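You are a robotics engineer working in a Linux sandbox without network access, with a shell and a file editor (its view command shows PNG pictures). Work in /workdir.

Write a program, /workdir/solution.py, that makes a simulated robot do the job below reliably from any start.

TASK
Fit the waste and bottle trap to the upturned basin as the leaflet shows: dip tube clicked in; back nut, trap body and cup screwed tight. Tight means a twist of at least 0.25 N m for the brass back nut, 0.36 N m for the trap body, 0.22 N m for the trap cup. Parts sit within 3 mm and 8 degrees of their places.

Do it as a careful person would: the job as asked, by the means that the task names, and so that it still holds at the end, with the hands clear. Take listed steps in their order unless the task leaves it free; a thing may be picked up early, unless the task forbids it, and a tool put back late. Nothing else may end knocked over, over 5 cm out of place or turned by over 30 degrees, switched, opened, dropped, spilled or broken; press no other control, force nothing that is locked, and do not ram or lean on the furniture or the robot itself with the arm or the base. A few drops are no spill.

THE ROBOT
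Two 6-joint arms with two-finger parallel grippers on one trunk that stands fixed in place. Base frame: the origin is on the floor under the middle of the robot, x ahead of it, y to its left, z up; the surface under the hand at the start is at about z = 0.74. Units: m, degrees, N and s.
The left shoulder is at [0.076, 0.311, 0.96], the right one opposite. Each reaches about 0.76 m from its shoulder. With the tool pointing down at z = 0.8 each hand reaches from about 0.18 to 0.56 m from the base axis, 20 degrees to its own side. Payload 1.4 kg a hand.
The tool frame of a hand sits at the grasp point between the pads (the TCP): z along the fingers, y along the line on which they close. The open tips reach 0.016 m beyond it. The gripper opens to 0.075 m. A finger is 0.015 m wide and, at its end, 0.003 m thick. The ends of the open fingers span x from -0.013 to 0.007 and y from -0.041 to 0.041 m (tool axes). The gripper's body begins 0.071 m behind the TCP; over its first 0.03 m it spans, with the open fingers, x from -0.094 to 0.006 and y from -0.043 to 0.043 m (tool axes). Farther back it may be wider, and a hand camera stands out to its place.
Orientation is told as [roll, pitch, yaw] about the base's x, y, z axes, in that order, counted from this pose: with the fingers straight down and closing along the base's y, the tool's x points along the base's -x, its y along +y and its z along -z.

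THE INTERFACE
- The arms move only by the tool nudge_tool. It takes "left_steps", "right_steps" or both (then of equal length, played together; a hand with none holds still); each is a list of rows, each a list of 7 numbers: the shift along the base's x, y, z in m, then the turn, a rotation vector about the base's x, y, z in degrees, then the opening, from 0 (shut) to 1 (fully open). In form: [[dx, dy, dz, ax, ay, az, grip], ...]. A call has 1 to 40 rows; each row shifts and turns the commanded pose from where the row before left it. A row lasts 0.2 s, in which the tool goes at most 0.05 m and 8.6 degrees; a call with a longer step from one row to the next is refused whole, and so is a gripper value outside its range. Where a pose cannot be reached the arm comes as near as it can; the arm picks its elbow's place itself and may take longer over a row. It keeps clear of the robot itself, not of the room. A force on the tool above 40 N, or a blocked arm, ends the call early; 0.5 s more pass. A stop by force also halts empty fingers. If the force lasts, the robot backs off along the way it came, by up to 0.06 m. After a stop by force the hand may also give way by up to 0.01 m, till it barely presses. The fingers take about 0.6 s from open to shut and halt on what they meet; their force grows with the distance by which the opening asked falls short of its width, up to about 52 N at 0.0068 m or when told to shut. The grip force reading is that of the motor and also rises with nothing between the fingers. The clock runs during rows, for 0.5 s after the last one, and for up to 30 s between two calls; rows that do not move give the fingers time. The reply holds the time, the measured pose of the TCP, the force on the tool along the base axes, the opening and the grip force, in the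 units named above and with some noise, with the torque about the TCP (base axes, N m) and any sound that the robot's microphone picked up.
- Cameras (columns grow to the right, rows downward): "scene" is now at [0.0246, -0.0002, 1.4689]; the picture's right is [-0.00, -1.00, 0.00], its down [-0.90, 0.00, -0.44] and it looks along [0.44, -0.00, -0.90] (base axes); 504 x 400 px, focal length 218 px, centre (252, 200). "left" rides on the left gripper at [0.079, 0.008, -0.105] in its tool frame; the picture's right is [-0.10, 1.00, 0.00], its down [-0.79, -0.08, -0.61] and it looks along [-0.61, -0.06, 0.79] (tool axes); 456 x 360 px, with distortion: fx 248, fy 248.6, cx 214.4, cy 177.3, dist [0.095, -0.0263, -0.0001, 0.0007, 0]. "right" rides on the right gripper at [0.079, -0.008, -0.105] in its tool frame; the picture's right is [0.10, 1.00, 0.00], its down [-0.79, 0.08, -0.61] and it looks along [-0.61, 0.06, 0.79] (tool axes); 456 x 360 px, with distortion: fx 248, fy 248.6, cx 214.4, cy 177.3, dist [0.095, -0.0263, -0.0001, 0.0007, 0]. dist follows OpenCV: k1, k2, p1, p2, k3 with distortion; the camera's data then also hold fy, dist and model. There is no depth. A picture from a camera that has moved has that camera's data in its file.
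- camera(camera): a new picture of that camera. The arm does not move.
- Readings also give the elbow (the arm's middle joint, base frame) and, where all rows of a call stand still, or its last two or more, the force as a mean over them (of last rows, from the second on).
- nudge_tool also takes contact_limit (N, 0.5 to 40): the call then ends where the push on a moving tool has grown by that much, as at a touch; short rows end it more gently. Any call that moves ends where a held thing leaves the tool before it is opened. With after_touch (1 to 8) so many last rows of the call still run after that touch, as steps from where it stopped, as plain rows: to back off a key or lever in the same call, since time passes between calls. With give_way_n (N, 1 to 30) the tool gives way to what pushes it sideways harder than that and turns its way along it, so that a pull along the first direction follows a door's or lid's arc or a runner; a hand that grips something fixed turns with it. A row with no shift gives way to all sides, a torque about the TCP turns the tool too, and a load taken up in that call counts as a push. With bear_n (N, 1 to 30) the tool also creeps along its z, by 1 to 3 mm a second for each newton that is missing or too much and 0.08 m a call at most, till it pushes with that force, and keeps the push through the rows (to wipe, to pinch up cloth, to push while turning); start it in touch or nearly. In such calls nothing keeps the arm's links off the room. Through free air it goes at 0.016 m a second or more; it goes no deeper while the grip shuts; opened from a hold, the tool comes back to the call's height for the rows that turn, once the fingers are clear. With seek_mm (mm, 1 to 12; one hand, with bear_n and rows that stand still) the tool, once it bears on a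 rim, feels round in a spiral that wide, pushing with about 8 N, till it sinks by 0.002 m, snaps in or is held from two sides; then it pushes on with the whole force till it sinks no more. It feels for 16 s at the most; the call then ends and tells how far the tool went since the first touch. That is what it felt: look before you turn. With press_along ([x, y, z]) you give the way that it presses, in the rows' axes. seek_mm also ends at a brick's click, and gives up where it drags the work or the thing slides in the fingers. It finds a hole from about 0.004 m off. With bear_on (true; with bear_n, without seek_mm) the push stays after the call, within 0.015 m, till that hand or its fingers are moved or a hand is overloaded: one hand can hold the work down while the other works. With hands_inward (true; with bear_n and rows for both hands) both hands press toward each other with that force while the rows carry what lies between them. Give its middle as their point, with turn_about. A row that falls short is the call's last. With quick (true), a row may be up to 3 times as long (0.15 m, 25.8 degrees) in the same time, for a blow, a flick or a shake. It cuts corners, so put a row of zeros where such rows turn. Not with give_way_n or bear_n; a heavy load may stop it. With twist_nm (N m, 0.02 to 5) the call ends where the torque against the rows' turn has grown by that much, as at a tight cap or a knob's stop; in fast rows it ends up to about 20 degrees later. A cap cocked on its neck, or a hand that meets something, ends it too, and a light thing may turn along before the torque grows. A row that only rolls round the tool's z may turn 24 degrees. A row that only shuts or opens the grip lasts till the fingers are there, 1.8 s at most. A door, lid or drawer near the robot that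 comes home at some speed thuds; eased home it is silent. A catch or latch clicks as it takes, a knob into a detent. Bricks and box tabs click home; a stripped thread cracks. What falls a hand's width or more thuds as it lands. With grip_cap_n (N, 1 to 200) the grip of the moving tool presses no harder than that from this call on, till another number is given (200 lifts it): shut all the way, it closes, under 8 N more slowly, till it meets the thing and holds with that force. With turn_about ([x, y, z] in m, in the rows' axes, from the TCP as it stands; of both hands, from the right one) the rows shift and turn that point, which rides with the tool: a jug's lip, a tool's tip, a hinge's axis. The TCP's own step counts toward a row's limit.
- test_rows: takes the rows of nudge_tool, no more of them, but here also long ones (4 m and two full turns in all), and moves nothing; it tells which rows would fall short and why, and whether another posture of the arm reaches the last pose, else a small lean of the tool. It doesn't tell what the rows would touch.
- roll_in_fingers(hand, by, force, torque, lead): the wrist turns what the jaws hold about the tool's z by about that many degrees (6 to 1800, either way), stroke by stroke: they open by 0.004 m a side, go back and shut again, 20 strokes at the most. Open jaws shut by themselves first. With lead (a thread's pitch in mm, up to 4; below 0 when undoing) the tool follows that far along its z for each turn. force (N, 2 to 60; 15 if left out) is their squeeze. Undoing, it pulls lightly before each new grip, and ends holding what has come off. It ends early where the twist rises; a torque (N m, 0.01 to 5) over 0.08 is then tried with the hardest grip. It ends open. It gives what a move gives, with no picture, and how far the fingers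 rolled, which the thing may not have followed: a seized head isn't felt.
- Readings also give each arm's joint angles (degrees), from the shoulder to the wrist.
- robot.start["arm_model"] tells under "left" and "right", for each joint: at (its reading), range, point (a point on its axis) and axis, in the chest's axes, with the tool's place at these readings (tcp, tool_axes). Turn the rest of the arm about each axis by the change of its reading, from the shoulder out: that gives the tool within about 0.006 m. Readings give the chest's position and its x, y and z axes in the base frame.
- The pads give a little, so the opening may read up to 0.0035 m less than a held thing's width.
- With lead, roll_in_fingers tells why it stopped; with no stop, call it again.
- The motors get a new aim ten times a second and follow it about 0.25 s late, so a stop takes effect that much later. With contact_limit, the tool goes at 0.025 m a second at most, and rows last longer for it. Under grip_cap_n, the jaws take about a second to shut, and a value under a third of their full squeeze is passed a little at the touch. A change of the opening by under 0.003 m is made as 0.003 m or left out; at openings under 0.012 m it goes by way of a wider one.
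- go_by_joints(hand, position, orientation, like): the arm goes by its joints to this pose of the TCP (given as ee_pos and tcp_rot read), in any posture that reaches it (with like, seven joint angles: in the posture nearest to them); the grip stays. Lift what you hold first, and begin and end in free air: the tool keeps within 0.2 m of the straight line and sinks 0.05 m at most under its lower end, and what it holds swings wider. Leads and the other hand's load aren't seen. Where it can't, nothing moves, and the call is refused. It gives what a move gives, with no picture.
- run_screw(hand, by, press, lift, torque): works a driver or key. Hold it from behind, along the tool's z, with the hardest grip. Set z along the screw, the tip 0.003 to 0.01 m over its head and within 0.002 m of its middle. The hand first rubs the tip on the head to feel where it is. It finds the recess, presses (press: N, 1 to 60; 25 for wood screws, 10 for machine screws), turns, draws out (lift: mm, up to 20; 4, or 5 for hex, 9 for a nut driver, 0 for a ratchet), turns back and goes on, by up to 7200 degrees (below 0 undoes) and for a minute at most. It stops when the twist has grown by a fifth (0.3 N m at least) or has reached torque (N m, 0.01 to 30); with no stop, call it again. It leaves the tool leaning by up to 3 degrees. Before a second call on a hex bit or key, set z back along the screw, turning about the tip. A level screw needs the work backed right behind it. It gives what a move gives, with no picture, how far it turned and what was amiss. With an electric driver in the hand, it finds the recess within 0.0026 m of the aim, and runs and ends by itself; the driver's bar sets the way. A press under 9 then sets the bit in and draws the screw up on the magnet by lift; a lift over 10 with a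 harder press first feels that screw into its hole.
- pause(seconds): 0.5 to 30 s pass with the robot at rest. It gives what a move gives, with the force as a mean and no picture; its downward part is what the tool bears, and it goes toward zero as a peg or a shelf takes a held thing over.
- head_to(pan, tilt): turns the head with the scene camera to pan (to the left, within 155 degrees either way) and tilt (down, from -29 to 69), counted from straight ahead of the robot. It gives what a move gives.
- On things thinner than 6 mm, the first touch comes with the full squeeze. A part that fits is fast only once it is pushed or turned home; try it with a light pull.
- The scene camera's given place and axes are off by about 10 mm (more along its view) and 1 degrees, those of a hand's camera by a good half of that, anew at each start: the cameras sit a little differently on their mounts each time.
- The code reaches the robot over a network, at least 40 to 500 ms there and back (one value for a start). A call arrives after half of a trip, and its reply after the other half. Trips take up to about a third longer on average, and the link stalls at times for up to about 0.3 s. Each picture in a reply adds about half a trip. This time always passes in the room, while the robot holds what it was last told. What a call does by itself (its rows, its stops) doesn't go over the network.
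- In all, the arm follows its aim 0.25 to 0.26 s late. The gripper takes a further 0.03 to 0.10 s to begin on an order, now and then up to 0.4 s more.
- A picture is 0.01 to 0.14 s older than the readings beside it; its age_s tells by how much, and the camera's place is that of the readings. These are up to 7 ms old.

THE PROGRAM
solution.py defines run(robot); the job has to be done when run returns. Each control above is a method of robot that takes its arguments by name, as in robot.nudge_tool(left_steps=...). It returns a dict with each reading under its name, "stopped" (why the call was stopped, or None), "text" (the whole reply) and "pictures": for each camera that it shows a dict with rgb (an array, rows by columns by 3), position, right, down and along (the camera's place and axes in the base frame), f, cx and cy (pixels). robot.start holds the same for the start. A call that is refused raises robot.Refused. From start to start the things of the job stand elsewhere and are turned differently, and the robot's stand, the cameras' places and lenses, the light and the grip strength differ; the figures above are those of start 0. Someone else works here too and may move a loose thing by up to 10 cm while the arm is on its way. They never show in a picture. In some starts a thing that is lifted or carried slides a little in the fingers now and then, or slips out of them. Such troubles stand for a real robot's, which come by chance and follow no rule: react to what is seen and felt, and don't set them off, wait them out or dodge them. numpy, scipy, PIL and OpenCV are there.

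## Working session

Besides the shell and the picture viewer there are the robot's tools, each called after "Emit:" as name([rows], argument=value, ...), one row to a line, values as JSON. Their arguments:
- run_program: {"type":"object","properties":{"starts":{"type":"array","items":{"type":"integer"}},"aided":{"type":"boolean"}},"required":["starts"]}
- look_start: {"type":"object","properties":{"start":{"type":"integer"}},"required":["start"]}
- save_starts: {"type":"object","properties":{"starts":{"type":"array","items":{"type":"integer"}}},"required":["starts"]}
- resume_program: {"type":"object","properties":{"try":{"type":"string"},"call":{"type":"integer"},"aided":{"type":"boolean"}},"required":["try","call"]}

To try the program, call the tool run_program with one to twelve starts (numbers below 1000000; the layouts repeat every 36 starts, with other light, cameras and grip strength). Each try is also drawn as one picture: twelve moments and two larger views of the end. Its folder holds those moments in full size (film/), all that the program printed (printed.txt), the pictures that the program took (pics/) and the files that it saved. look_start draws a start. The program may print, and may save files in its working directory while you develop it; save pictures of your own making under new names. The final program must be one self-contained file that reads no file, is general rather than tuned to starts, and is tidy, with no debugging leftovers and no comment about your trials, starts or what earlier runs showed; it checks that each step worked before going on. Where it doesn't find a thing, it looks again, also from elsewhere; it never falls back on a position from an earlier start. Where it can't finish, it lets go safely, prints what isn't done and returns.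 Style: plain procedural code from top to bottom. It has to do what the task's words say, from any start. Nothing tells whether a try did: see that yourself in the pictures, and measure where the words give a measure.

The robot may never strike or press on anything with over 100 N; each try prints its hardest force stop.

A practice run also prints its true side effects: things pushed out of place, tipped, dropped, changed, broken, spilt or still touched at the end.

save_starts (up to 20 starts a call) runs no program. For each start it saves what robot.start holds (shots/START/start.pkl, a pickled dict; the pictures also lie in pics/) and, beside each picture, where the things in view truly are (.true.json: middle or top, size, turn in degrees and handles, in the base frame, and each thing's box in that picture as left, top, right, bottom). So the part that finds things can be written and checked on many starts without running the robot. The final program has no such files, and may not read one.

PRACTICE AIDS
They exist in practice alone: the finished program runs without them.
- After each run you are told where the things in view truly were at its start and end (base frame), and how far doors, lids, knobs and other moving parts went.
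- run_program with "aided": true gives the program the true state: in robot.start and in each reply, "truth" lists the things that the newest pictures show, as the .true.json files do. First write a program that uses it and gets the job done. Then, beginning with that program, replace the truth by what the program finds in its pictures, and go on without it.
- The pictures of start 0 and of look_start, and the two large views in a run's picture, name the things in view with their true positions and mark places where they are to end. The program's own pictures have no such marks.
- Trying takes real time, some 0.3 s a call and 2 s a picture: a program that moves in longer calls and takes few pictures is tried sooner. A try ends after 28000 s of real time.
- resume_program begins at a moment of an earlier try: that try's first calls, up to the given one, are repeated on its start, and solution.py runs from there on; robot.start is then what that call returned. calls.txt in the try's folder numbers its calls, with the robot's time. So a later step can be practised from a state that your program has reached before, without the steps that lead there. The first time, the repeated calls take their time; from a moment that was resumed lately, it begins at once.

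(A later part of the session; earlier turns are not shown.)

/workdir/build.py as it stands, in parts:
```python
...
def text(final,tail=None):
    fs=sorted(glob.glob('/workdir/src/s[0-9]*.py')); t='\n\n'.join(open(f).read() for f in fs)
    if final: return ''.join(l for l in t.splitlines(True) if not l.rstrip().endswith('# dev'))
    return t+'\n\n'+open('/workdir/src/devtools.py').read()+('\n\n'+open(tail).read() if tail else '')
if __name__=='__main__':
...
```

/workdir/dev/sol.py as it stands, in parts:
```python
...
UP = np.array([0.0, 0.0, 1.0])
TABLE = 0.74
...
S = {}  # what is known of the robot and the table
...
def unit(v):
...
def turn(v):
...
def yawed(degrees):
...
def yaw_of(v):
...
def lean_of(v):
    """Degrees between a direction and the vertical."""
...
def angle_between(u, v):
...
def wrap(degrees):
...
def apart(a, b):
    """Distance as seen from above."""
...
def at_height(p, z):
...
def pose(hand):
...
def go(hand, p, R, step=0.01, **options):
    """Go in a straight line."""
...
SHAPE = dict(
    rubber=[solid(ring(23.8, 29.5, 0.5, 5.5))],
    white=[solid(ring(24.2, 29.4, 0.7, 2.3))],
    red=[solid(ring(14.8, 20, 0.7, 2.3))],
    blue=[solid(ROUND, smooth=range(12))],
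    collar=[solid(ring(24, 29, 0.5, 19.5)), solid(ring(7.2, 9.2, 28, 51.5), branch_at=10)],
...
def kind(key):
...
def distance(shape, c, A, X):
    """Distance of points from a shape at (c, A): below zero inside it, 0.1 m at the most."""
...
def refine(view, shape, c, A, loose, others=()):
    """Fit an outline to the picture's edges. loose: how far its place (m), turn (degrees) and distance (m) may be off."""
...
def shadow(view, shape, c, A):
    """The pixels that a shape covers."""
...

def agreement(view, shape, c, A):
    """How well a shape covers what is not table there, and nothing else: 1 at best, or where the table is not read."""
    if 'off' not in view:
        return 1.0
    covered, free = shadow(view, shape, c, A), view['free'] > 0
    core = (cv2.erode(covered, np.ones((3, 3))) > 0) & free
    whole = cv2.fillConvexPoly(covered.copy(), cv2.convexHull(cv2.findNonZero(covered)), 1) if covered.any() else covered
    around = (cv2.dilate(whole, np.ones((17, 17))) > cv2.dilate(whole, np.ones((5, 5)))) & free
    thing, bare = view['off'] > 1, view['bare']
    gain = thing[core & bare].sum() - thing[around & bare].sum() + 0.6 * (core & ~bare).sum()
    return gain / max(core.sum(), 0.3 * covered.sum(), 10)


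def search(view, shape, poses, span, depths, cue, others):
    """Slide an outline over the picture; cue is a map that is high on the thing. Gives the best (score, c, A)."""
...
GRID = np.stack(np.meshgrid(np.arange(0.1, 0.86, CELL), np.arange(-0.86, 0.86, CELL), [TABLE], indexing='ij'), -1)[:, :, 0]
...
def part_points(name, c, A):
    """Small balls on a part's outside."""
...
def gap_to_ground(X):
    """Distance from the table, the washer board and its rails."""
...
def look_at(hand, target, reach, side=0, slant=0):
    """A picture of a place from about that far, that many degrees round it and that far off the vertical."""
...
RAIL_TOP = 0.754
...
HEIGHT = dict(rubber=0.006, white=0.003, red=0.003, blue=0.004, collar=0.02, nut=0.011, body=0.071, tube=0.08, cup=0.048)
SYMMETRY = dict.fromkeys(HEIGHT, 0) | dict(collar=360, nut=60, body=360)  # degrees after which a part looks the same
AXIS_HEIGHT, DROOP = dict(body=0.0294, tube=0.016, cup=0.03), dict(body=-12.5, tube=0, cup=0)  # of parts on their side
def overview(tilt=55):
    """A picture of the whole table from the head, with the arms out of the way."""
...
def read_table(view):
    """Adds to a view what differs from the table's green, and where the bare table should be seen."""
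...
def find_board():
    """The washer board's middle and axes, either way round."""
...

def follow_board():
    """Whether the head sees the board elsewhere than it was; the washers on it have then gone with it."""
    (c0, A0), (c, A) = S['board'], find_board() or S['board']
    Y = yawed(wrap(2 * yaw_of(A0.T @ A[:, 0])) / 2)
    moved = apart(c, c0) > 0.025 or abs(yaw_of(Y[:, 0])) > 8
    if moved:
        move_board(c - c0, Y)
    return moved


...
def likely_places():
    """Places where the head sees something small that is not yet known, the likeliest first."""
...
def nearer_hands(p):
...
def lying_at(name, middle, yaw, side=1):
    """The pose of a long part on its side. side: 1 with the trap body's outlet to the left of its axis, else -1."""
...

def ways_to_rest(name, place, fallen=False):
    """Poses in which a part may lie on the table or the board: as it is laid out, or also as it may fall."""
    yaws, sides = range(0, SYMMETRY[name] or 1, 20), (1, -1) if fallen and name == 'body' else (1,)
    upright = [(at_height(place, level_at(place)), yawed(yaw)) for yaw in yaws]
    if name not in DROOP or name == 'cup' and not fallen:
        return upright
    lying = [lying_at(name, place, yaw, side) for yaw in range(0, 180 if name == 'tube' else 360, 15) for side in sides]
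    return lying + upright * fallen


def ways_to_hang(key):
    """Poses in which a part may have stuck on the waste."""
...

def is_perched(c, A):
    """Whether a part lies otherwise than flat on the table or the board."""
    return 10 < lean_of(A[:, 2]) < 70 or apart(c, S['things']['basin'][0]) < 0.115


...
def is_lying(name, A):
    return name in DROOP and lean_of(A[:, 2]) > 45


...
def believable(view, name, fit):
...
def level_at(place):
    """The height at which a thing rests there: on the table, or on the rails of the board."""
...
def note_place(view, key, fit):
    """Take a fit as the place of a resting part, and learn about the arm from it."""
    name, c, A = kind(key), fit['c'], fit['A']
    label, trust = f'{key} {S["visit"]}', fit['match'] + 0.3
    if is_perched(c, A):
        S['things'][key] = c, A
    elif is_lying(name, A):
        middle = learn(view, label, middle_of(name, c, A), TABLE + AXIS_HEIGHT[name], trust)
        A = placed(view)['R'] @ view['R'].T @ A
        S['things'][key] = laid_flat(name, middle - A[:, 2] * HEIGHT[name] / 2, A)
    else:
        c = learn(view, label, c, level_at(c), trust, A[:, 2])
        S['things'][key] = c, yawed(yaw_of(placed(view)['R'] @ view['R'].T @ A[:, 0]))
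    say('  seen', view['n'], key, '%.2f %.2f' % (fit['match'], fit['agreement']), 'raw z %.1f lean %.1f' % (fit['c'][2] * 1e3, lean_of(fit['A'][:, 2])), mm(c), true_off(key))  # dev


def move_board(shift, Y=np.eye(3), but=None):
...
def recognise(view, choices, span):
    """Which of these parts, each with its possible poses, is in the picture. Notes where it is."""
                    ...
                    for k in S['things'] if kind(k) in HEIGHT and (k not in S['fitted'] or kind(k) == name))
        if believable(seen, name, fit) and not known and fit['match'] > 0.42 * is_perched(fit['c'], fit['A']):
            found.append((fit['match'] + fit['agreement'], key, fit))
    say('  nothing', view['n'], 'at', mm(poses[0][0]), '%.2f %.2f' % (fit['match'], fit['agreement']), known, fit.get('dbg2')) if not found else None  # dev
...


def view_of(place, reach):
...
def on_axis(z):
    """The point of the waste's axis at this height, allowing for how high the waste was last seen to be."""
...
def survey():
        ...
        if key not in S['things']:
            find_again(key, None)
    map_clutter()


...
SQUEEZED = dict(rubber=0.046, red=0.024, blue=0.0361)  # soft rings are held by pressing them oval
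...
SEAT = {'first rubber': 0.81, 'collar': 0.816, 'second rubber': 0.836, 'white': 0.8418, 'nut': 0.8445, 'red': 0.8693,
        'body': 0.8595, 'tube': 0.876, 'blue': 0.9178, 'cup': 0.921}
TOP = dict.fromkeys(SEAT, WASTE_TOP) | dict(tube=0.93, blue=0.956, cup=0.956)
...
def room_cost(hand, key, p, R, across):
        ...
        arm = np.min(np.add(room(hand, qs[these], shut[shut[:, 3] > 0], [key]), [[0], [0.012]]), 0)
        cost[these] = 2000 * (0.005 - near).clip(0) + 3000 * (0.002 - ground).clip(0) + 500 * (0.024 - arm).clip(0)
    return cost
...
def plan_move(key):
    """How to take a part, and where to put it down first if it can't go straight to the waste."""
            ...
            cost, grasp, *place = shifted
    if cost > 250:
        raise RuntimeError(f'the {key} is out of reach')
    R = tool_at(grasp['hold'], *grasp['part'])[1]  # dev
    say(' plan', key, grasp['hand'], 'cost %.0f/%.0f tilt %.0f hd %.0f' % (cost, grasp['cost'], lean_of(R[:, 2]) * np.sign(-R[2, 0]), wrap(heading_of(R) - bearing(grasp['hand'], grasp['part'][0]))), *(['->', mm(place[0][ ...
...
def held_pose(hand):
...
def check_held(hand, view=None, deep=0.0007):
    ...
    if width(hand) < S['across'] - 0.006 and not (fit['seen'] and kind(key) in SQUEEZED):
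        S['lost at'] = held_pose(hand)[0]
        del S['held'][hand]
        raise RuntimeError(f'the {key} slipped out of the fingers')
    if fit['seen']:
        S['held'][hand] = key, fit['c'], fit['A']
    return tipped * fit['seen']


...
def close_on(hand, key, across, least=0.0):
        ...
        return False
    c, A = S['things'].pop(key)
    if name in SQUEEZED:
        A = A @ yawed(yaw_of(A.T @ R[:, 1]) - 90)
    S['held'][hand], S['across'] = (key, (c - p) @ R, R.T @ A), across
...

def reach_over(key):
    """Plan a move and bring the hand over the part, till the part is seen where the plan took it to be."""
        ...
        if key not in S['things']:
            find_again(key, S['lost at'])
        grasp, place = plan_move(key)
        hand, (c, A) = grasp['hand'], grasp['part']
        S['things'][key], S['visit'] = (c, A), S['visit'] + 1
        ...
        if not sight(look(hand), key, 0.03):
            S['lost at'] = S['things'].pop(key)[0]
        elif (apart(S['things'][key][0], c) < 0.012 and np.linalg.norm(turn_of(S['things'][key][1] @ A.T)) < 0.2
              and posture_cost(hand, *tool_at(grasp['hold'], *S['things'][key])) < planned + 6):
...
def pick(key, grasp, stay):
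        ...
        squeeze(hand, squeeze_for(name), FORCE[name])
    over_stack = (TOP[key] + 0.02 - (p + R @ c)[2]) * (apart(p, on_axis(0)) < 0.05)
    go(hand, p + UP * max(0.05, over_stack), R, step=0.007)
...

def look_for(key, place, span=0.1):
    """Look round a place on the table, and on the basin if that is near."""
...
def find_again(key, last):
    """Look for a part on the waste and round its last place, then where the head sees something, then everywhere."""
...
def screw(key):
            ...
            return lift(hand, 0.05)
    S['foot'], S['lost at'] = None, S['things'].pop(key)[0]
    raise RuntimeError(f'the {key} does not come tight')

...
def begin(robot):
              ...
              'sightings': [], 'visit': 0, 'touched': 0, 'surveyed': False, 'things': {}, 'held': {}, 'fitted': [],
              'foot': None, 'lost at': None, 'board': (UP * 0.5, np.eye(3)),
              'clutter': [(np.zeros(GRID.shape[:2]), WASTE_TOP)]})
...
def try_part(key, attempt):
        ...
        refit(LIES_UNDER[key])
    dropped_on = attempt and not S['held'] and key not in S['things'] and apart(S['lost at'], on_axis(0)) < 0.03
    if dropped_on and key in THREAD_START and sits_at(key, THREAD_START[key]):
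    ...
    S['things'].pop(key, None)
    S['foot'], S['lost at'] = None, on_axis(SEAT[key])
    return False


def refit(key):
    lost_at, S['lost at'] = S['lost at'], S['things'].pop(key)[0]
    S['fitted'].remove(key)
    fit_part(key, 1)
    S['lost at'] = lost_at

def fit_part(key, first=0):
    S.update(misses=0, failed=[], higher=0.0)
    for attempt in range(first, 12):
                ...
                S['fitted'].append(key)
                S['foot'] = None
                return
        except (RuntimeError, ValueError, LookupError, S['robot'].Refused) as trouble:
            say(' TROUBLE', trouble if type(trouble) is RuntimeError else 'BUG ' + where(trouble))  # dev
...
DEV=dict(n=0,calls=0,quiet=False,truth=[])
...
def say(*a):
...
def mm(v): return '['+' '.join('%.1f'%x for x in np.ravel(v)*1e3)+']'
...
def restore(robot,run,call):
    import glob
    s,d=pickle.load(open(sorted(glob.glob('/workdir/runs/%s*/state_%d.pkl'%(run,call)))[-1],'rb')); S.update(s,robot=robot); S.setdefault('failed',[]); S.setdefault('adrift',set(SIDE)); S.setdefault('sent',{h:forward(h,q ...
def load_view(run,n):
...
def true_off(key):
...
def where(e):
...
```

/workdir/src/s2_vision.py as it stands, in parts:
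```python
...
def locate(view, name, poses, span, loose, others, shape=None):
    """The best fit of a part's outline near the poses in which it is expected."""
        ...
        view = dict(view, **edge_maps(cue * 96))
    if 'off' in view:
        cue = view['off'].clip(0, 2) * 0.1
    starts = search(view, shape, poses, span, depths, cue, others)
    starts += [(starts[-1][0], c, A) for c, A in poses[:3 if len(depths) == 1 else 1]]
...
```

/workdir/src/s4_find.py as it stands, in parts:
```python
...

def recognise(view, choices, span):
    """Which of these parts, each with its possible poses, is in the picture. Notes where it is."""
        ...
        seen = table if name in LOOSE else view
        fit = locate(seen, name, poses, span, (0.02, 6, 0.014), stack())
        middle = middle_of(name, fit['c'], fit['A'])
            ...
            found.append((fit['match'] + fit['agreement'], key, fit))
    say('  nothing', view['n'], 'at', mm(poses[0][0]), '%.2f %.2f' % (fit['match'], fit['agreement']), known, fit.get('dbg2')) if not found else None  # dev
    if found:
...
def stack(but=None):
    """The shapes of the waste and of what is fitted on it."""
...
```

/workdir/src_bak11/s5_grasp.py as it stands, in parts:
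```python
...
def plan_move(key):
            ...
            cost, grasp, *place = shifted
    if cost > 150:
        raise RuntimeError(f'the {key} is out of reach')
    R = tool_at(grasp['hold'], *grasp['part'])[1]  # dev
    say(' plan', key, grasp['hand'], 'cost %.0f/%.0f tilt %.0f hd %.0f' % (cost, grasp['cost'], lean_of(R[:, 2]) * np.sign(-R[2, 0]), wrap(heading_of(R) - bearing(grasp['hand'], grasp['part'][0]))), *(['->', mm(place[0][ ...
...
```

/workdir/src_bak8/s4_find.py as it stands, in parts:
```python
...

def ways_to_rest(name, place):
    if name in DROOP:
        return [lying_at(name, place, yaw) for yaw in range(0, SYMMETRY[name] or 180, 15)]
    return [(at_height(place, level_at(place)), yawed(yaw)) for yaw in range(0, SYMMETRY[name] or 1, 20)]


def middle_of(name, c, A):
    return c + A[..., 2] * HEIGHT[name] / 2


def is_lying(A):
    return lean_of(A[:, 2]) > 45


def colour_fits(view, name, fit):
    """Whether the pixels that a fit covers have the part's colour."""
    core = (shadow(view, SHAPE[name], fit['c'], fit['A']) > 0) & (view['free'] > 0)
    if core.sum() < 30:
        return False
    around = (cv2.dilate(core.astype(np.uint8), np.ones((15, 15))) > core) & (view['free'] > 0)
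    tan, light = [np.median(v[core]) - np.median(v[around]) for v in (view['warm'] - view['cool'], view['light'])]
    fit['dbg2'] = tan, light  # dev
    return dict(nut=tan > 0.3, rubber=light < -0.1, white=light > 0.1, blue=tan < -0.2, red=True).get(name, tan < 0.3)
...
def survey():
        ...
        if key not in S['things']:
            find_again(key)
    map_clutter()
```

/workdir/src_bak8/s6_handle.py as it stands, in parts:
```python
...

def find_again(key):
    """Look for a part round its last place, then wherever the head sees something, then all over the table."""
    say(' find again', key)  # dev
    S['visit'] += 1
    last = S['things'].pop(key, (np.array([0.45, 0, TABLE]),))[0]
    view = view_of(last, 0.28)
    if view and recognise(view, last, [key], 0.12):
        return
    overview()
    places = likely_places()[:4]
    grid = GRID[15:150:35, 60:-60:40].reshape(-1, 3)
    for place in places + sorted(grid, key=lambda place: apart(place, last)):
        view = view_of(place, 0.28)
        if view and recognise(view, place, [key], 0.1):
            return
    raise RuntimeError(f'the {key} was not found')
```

```bash
cd /workdir; python3 - <<'EOT'
import sys; sys.path.insert(0,'dev'); from ed import *
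cut('s4_find.py','ways_to_rest','''def ways_to_rest(name, place):
    """Poses in which a part may be laid out on the table or the board."""
    if name in ('body', 'tube'):
        return [lying_at(name, place, yaw) for yaw in range(0, 180 if name == 'tube' else 360, 15)]
    return [(at_height(place, level_at(place)), yawed(yaw)) for yaw in range(0, SYMMETRY[name] or 1, 20)]


def ways_to_fall(name, place):
    """Poses in which a part may have come to rest at this place and height: any side up, or leaning on something."""
    yaws, tipped = range(0, 360, 15), lambda degrees: turn([0, np.radians(degrees), 0])
    turns = [yawed(yaw) for yaw in range(0, SYMMETRY[name] or 1, 20)]
    if name == 'body':
        turns += [lying_at(name, place, yaw, side)[1] for yaw in yaws for side in (1, -1)]
        turns += [yawed(yaw) @ tipped(lean) for yaw in yaws for lean in (35, 157, 180)]
    elif name in DROOP:
        turns += [lying_at(name, place, yaw)[1] for yaw in yaws] + [tipped(180)] * (name == 'cup')
    else:
        turns += [yawed(yaw) @ tipped(lean) @ yawed(spin) for lean, step in ((18, 60), (36, 36), (54, 30), (75, 24))
                  for yaw in range(0, 360, step) for spin in dict(nut=(0, 30), collar=(0, 90, 180, 270)).get(name, (0,))]
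    middles = [(place - A[:, 2] * HEIGHT[name] / 2, A) for A in turns]
    return [(c + UP * (place[2] - part_points(name, c, A)[:, 2].min()), A) for c, A in middles]
''')
cut('s4_find.py','is_perched','''def is_perched(name, c, A):
    """Whether a part lies otherwise than flat on the table or the board."""
    lean = angle_between(A[:, 2], UP)
    return lean > 10 and not (name in DROOP and 70 < lean < 110) or apart(c, S['things']['basin'][0]) < 0.115


def is_borne(name, c, A):
    """Whether a part in this pose rests on something, neither sunk into it nor afloat."""
    X = part_points(name, c, A)[:, :3]
    gaps = [distance(SHAPE[kind(key)], *S['things'][key], X) for key in S['things']]
    return -0.012 < np.min([gap_to_ground(X), *gaps]) < 0.016
''')
sub('s4_find.py',"    if is_perched(c, A):","    if is_perched(name, c, A):")
sub('s4_find.py',"    return name in DROOP and lean_of(A[:, 2]) > 45","    return name in DROOP and lean_of(A[:, 2]) > 50")
sub('s4_find.py',"        if believable(seen, name, fit) and not known and fit['match'] > 0.42 * is_perched(fit['c'], fit['A']):\n",
'''        known |= sum(apart(fit['c'], place) < 0.015 for place in S['mirages']) > 1
        sure = not is_perched(name, fit['c'], fit['A']) or fit['match'] > 0.42 and is_borne(name, fit['c'], fit['A'])
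        if believable(seen, name, fit) and sure and not known:
''')
sub('s4_find.py',"            find_again(key, None)","            find_again(key)")
cut('s4_find.py','follow_board','''def follow_board(place):
    """Let the head see whether the board has been moved, and its washers with it. Gives where a place on it now is."""
    overview()
    (c0, A0), (c, A) = S['board'], find_board() or S['board']
    Y = yawed(wrap(2 * yaw_of(A0.T @ A[:, 0])) / 2)
    if apart(c, c0) < 0.025 and abs(yaw_of(Y[:, 0])) < 8:
        return place
    move_board(c - c0, Y)
    return c + Y @ (place - c0)
''')
cut('s6_handle.py','look_for','''def without_known(view):
    covered = np.max([shadow(view, SHAPE[kind(key)], *S['things'][key]) for key in S['things'] if key != 'basin'], 0)
    return dict(view, free=view['free'] * (1 - cv2.dilate(covered, np.ones((5, 5)))))


def look_for(key, place):
    place = at_height(place, level_at(place))
    view = view_of(place, 0.28)
    return view and recognise(without_known(view), {key: ways_to_fall(kind(key), place)}, 0.1)


def look_on_basin(key):
    """Look whether a part hangs on the stack, leans on it or lies beside it."""
    beside = ways_to_fall(kind(key), on_axis(SEAT['first rubber']))
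    for hand in nearer_hands(on_axis(0)):
        for reach, side, slant in ((0.17, 50, 45), (0.17, -45, 45), (0.22, 0, 10)):
            view = look_at(hand, on_axis(TOP[key] - 0.025), reach, side, slant)
            if view and (recognise(view, {key: ways_to_hang(key)}, 0.025) or recognise(without_known(view), {key: beside}, 0.09)):
                return True
    return False
''')
cut('s6_handle.py','find_again','''def find_again(key):
    """Look for a part where it was last seen or lost, then where the head sees something, then everywhere."""
    say(' find again', key, *[mm(p) for p in S['trail'][key][::-1][:4]])  # dev
    S['visit'] += 1
    trail, axis = [], on_axis(TABLE)
    for place in reversed(S['trail'][key]):
        if all(apart(place, other) > 0.06 for other in trail):
            trail.append(place)
    on_basin = [apart(place, axis) < 0.12 for place in trail[:4]]
    for place, there in zip(trail, on_basin):
        if look_on_basin(key) if there else look_for(key, follow_board(place) if level_at(place) == RAIL_TOP else place):
            return
    overview()
    beside = list(axis + 0.17 * yawed(np.arange(0, 360, 60))[..., 0]) * any(on_basin)
    everywhere = sorted(GRID[25:150:35, 60:-60:40].reshape(-1, 3), key=lambda p: apart(p, (trail + [axis])[0]))
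    if not any(look_for(key, place) for place in likely_places()[:4] + beside + everywhere) and not look_on_basin(key):
        raise RuntimeError(f'the {key} was not found')
''')
sub('s6_handle.py','''        S['lost at'] = held_pose(hand)[0]
        del''','''        S['trail'][key].append(held_pose(hand)[0])
        del''')
sub('s6_handle.py','''        S['held'][hand] = key, fit['c'], fit['A']
    return tipped''','''        S['held'][hand] = key, fit['c'], fit['A']
        S['trail'][key][-1:] = [held_pose(hand)[0]]
    return tipped''')
sub('s6_handle.py','''    c, A = S['things'].pop(key)
    if name in SQUEEZED''','''    c, A = S['things'].pop(key)
    S['trail'][key] = [c, c]
    if name in SQUEEZED''')
sub('s6_handle.py',"find_again(key, S['lost at'])\n        grasp, place = plan_move(key)\n","""find_again(key)
        grasp, place = plan_move(key)
        if not grasp:
            doubt(key)
            raise RuntimeError(f'the {key} is out of reach')
""")
sub('s6_handle.py',"            S['lost at'] = S['things'].pop(key)[0]\n","            doubt(key)\n")
sub('s6_handle.py','def reach_over(key):','''def doubt(key):
    """Forget a part's pose. What has twice been taken for it in vain is not believed again."""
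    place = S['things'].pop(key)[0]
    S['mirages'].append(place)
    S['trail'][key].append(place)


def reach_over(key):''')
sub('s5_grasp.py','''    if cost > 250:
        raise RuntimeError(f'the {key} is out of reach')
''','''    if cost > 150:
        return None, None
''')
sub('s5_grasp.py',"cost[these] = 2000 * (0.005 - near).clip(0) + 3000","cost[these] = 2000 * (0.005 - near).clip(0) + 8000 * (-0.004 - near).clip(0) + 3000")
sub('s7_fit.py',"    S['foot'], S['lost at'] = None, S['things'].pop(key)[0]\n","    S['foot'] = None\n    doubt(key)\n")
sub('s9_run.py',"'foot': None, 'lost at': None, ","'foot': None, 'trail': {key: [] for key in SEAT}, 'mirages': [], ")
sub('s9_run.py',"key not in S['things'] and apart(S['lost at'], on_axis(0)) < 0.03","key not in S['things'] and apart(S['trail'][key][-1], on_axis(0)) < 0.03")
sub('s9_run.py',"    S['foot'], S['lost at'] = None, on_axis(SEAT[key])\n","    S['foot'] = None\n    S['trail'][key].append(on_axis(SEAT[key]))\n")
cut('s9_run.py','refit','''def refit(key):
    S['trail'][key] = [S['things'].pop(key)[0]]
    S['fitted'].remove(key)
    fit_part(key, 1)
''')
sub('s9_run.py',"S.update(misses=0, failed=[], higher=0.0)","S.update(misses=0, failed=[], higher=0.0, mirages=[])")
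sub('s6_handle.py','''    over_stack = (TOP''','''    if 0.025 < apart(p + R @ c, on_axis(0)) < 0.06 and lean_of((R @ A)[:, 2]) > 20:  # it may hang on the collar's spigot
        p = p + 0.02 * unit(at_height(p + R @ c - on_axis(0), 0.02))
        go(hand, p, R, step=0.005, rest=0)
    over_stack = (TOP''')
sub('devtools.py',"S.setdefault('failed',[]);","S.setdefault('failed',[]); S.setdefault('mirages',[]); S.setdefault('trail',{k:[S['lost at']] if S.get('lost at') is not None else [] for k in SEAT});")
EOT
./mk.sh; cd dev; cat > e7.py <<'EOT'
from sol import *
import sys,time
DEV['quiet']='print'
R,key=sys.argv[1:3]; key=key.replace('_',' ')
for a in sys.argv[3:]:
    n=int(a.rstrip('b')); v=load_view(R,n); S.update(mirages=[],sightings=[],visit=0,touched=0,surveyed=True); S['things'].pop(key,None); t=time.time()
    def note_place(view,key,fit):
        S['things'][key]=fit['c'],fit['A']; print('FOUND',n,'%.2f %.2f %d'%(fit['match'],fit['agreement'],fit['seen']),mm(fit['c']),'lean %.0f'%angle_between(fit['A'][:,2],UP),true_off(key))
    import sol; sol.note_place=note_place
    if a.endswith('b'): recognise(v,{key:ways_to_hang(key)},0.025) or recognise(without_known(v),{key:ways_to_fall(kind(key),on_axis(0.81))},0.09)
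    else:
        d=v['axes'][2]; p,Rr=v['p'],v['R']; g=Rr@unit(np.array([-0.37,0,0.93])); place=v['eye']+g*(0.74-v['eye'][2])/g[2]
        recognise(without_known(v),{key:ways_to_fall(kind(key),at_height(place,level_at(place)))},0.1)
    print('   %.0fs'%(time.time()-t))
EOT
(timeout 250 python3 e7.py 078_start13 nut 53b 54b 55b 56b 57b 58b 60b 2>&1 | cut -c1-130 | tr '\n' ' ' | sed 's/s /s\n/g') & (timeout 250 python3 e7.py 078_start12 body 94 96 103 2>&1 | cut -c1-130 > o2.txt); wait; cat o2.txt
```

```text
  nothing 53 at [464.0 78.2 847.6] 0.40 0.60 False (np.float32(0.0125284195), np.float32(-0.036813736))   nothing 53 at [464.0 78.2 810.1] 0.12 0.61 False None    4s
  nothing 54 at [461.1 79.9 848.6] 0.46 0.59 False (np.float32(-0.0066936016), np.float32(-0.008338451))   nothing 54 at [461.1 79.9 811.1] 0.10 0.59 False None    4s
  nothing 55 at [461.7 79.0 847.2] 0.68 0.60 False None   nothing 55 at [461.7 79.0 809.7] 0.41 0.68 False (np.float32(0.11286497), np.float32(0.5076976))    4s
  nothing 56 at [463.3 79.0 847.0] 0.51 0.60 False (np.float32(0.011460066), np.float32(0.06481743))   nothing 56 at [463.3 79.0 809.5] 0.07 0.59 False None    4s
  nothing 57 at [463.3 79.0 847.0] 0.44 0.60 False (np.float32(-0.008080006), np.float32(0.02745819))   nothing 57 at [463.3 79.0 809.5] 0.20 0.59 False None    4s
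  nothing 58 at [463.3 79.0 847.0] 0.49 0.60 False (np.float32(-0.014484644), np.float32(0.11962986))   nothing 58 at [463.3 79.0 809.5] 0.17 0.60 False None    4s
  nothing 60 at [463.3 79.0 847.0] 0.62 0.60 False (np.float32(-0.0070619583), np.float32(0.09852123))   nothing 60 at [463.3 79.0 809.5] 0.08 0.58 False None    4s
FOUND 94 0.81 0.98 247 [301.8 -106.1 756.7] lean 38 {off -10 7 -0 y11/36}
   8s
FOUND 96 0.79 0.98 247 [302.3 -107.1 756.6] lean 38 {off -9 6 -0 y11/35}
   8s
  nothing 103 at [723.5 -37.4 740.0] 0.43 0.60 False (np.float32(-0.0021147728), np.float32(-0.26299477))
   8s
```

```bash
cd /workdir; python3 - <<'EOT'
import sys; sys.path.insert(0,'dev'); from ed import *
sub('s4_find.py',"def recognise(view, choices, span):","def recognise(view, choices, span, others=()):")
sub('s4_find.py',"(0.02, 6, 0.014), stack())","(0.02, 6, 0.014), others)")
sub('s6_handle.py',"""            if view and (recognise(view, {key: ways_to_hang(key)}, 0.025) or recognise(without_known(view), {key: beside}, 0.09)):""",
"""            if view and (recognise(view, {key: ways_to_hang(key)}, 0.025, stack())
                         or recognise(without_known(view), {key: beside}, 0.09)):""")
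EOT
sed -i 's/ways_to_hang(key)},0.025)/ways_to_hang(key)},0.025,stack())/' dev/e7.py; sed -i "s/known, fit.get('dbg2')) if not found/known) if not found/" src/s4_find.py; ./mk.sh; cd dev; (timeout 250 python3 e7.py 078_start13 nut 53b 54b 55b 56b 57b 58b 60b 2>&1 | cut -c1-130 | sed 's/ at \[.*\]//' | tr '\n' ' ' | sed 's/s /s\n/g') & (timeout 250 python3 e7.py 078_start9 second_rubber 34b 35b 36b 37 38b 46b 47  2>&1 | cut -c1-130 | sed 's/ at \[.*\]//' | tr '\n' ' ' | sed 's/s /s\n/g' > o2.txt); wait; cat o2.txt; awk '/^def agreement\(/{f=1;print;next} f&&/^def /{exit} f' ../src/s2_vision.py | cut -c1-170
```

```text
  nothing 53 0.40 0.60 False   nothing 53 0.18 0.55 False    5s
  nothing 54 0.46 0.59 False   nothing 54 0.29 0.58 False    5s
  nothing 55 0.68 0.60 False   nothing 55 0.14 0.59 False    5s
  nothing 56 0.51 0.60 False   nothing 56 0.16 0.60 False    5s
  nothing 57 0.44 0.60 False   nothing 57 0.25 0.56 False    5s
  nothing 58 0.49 0.60 False   nothing 58 0.19 0.56 False    5s
  nothing 60 0.62 0.60 False   nothing 60 0.21 0.60 False    4s
  nothing 34 0.39 1.00 False   nothing 34 0.23 1.00 False    2s
  nothing 35 0.53 1.00 False   nothing 35 0.31 1.00 False    2s
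  nothing 36 0.52 1.00 False   nothing 36 0.24 1.00 False    2s
  nothing 37 0.31 1.00 False    1s
  nothing 38 0.55 1.00 True   nothing 38 0.23 1.00 False    2s
  nothing 46 0.44 1.00 False   nothing 46 0.21 1.00 True    2s
  nothing 47 0.35 1.00 False    1s
def agreement(view, shape, c, A):
    """How well a shape covers what is not table there, and nothing else: 1 at best, or where the table is not read."""
    if 'off' not in view:
        return 1.0
    covered, free = shadow(view, shape, c, A), view['free'] > 0
    core = (cv2.erode(covered, np.ones((3, 3))) > 0) & free
    whole = cv2.fillConvexPoly(covered.copy(), cv2.convexHull(cv2.findNonZero(covered)), 1) if covered.any() else covered
    around = (cv2.dilate(whole, np.ones((17, 17))) > cv2.dilate(whole, np.ones((5, 5)))) & free
    thing, bare = view['off'] > 1, view['bare']
    gain = thing[core & bare].sum() - thing[around & bare].sum() + 0.6 * (core & ~bare).sum()
    return gain / max(core.sum(), 0.3 * covered.sum(), 10)
```

```bash
cd /workdir/dev; cat > e8.py <<'EOT'
from sol import *
DEV['quiet']=True
ims=[]
for n in (53,54,55):
    v=load_view('078_start13',n); S['things'].pop('nut',None); w=read_table(without_known(v)); P=ways_to_fall('nut',on_axis(0.81))
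    for cue in (w['off'].clip(0,2)*0.1, w['warm']-w['cool']):
        st=search(w,SHAPE['nut'],P,0.09,1+0.014*np.array([-5,0,5]),cue,())
        im=(v['rgb'][:,:,::-1]*(0.6+0.4*w['free'][...,None])).astype(np.uint8).copy()
        for (s,c,A),col in zip(st,((0,255,0),(0,255,255),(0,0,255),(255,0,0))):
            f=refine(w,SHAPE['nut'],c,A,(0.02,6,0.014),()); print(n,'%.2f %.2f'%(s,f['match']),mm(f['c']-on_axis(0)),'%.0f'%lean_of(f['A'][:,2]),end=' | ')
            for p in f['dbg'][0]: cv2.circle(im,tuple(np.round(p).astype(int).tolist()),0,col,-1)
        print()
    ims.append(im[::-1,::-1][40:300,80:400])
cv2.imwrite('z.png',np.hstack(ims))
EOT
timeout 200 python3 e8.py | cut -c1-200
```

```text
53 1.84 0.18 [71.3 -4.8 826.0] 48 | 53 1.76 0.12 [60.0 -3.5 825.1] 68 | 53 1.76 0.25 [66.2 -31.7 842.7] 48 | 53 1.75 0.17 [70.0 -5.9 827.8] 48 | 
53 2.12 0.35 [34.1 -14.0 842.0] 52 | 53 2.08 0.35 [35.1 -8.3 837.5] 52 | 53 1.84 0.33 [48.3 -20.8 805.9] 53 | 53 1.73 0.44 [45.3 -42.9 824.0] 55 | 
54 1.67 0.22 [-14.8 66.3 823.8] 33 | 54 1.67 0.29 [-24.0 58.0 830.2] 32 | 54 1.65 0.21 [-15.2 64.8 826.5] 29 | 54 1.64 0.27 [-24.1 57.8 830.7] 32 | 
54 1.64 0.23 [-14.6 66.5 823.6] 32 | 54 1.62 0.13 [-19.2 65.0 821.4] 30 | 54 1.61 0.17 [-15.2 65.7 826.3] 30 | 54 1.61 0.26 [-24.4 58.3 830.4] 33 | 
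55 1.83 0.14 [-46.9 51.3 830.1] 47 | 55 1.68 0.10 [48.4 -46.3 830.9] 46 | 55 1.64 0.08 [-51.8 28.0 850.1] 49 | 55 1.61 0.14 [32.6 -45.7 842.9] 52 | 
55 1.81 0.32 [46.1 -25.1 870.2] 57 | 55 1.79 0.13 [-46.8 51.4 830.0] 47 | 55 1.59 0.08 [-51.8 27.6 850.7] 48 | 55 1.50 0.11 [2.8 -32.6 805.0] 78 | 
```

View /workdir/dev/z.png

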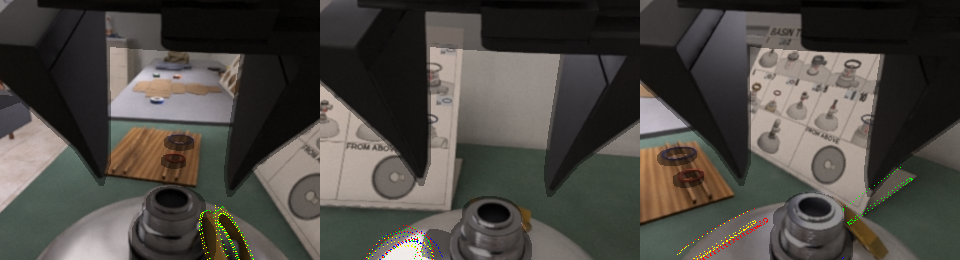

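```bash
cd /workdir; python3 - <<'EOT'
import sys; sys.path.insert(0,'dev'); from ed import *
sub('s2_vision.py',"        cue = view['off'].clip(0, 2) * 0.1\n","        cue = np.where(view['bare'], view['off'].clip(0, 2) * 0.1, cue + 0.2)\n") if 0 else None
sub('s2_vision.py',"    if 'off' in view:\n        cue = view['off'].clip(0, 2) * 0.1\n","    if 'off' in view and poses[0][0][2] < TABLE + 0.06:\n        cue = view['off'].clip(0, 2) * 0.1\n")
sub('s4_find.py',"""(0.02, 6, 0.014), others)
""","""(0.02, 6, 0.014), others)
        if is_perched(name, fit['c'], fit['A']):
            spins = [(fit['c'], fit['A'] @ yawed(spin)) for spin in range(0, SYMMETRY[name] or 1, 15)]
            fit = locate(seen, name, spins, 0.008, (0.01, 6, 0.006), others)
""")
EOT
./mk.sh; cd dev; cat >> e8.py <<'EOT'
v=load_view('078_start13',53); S['things'].pop('nut',None); w=read_table(without_known(v))
st=search(w,SHAPE['nut'],P,0.09,1+0.014*np.array([-5,0,5]),w['warm']-w['cool'],()); s,c,A=st[1]; ims=[]
for c1,A1 in ((c,A),(c+A[:,2]*0.011,A*[1,-1,-1])):
    f=locate(w,'nut',[(c1,A1@yawed(y)) for y in range(0,60,15)],0.008,(0.01,6,0.006),()); print('%.2f'%f['match'],mm(f['c']-on_axis(0)),angle_between(f['A'][:,2],UP))
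    im=cv2.resize(v['rgb'][:,:,::-1],None,fx=3,fy=3); m=(f['dbg'][0].mean(0)*3).astype(int)
    for p,u in zip(*f['dbg']): cv2.circle(im,tuple(np.round((p+.5)*3).astype(int).tolist()),1,(0,255,0) if u>.25 else (0,0,255),-1)
    ims.append(np.pad(im,((200,200),(200,200),(0,0)))[m[1]+40:m[1]+360,m[0]+60:m[0]+340][::-1,::-1])
cv2.imwrite('z.png',np.hstack(ims))
EOT
timeout 200 python3 e8.py | tail -2; timeout 100 python3 e7.py 078_start13 nut 53b 55b | cut -c1-100
```

```text
0.31 [33.0 -13.7 844.1] 49.94104496232215
0.26 [43.2 -15.3 849.5] 130.14612319435903
  nothing 53 at [464.0 78.2 847.6] 0.48 0.60 False
FOUND 53 0.47 0.55 147 [499.2 71.7 836.4] lean 53 {off -3 -0 3 y128/35}
   5s
  nothing 55 at [461.7 79.0 847.2] 0.59 0.60 False
  nothing 55 at [461.7 79.0 809.7] 0.36 0.64 False
   5s
```

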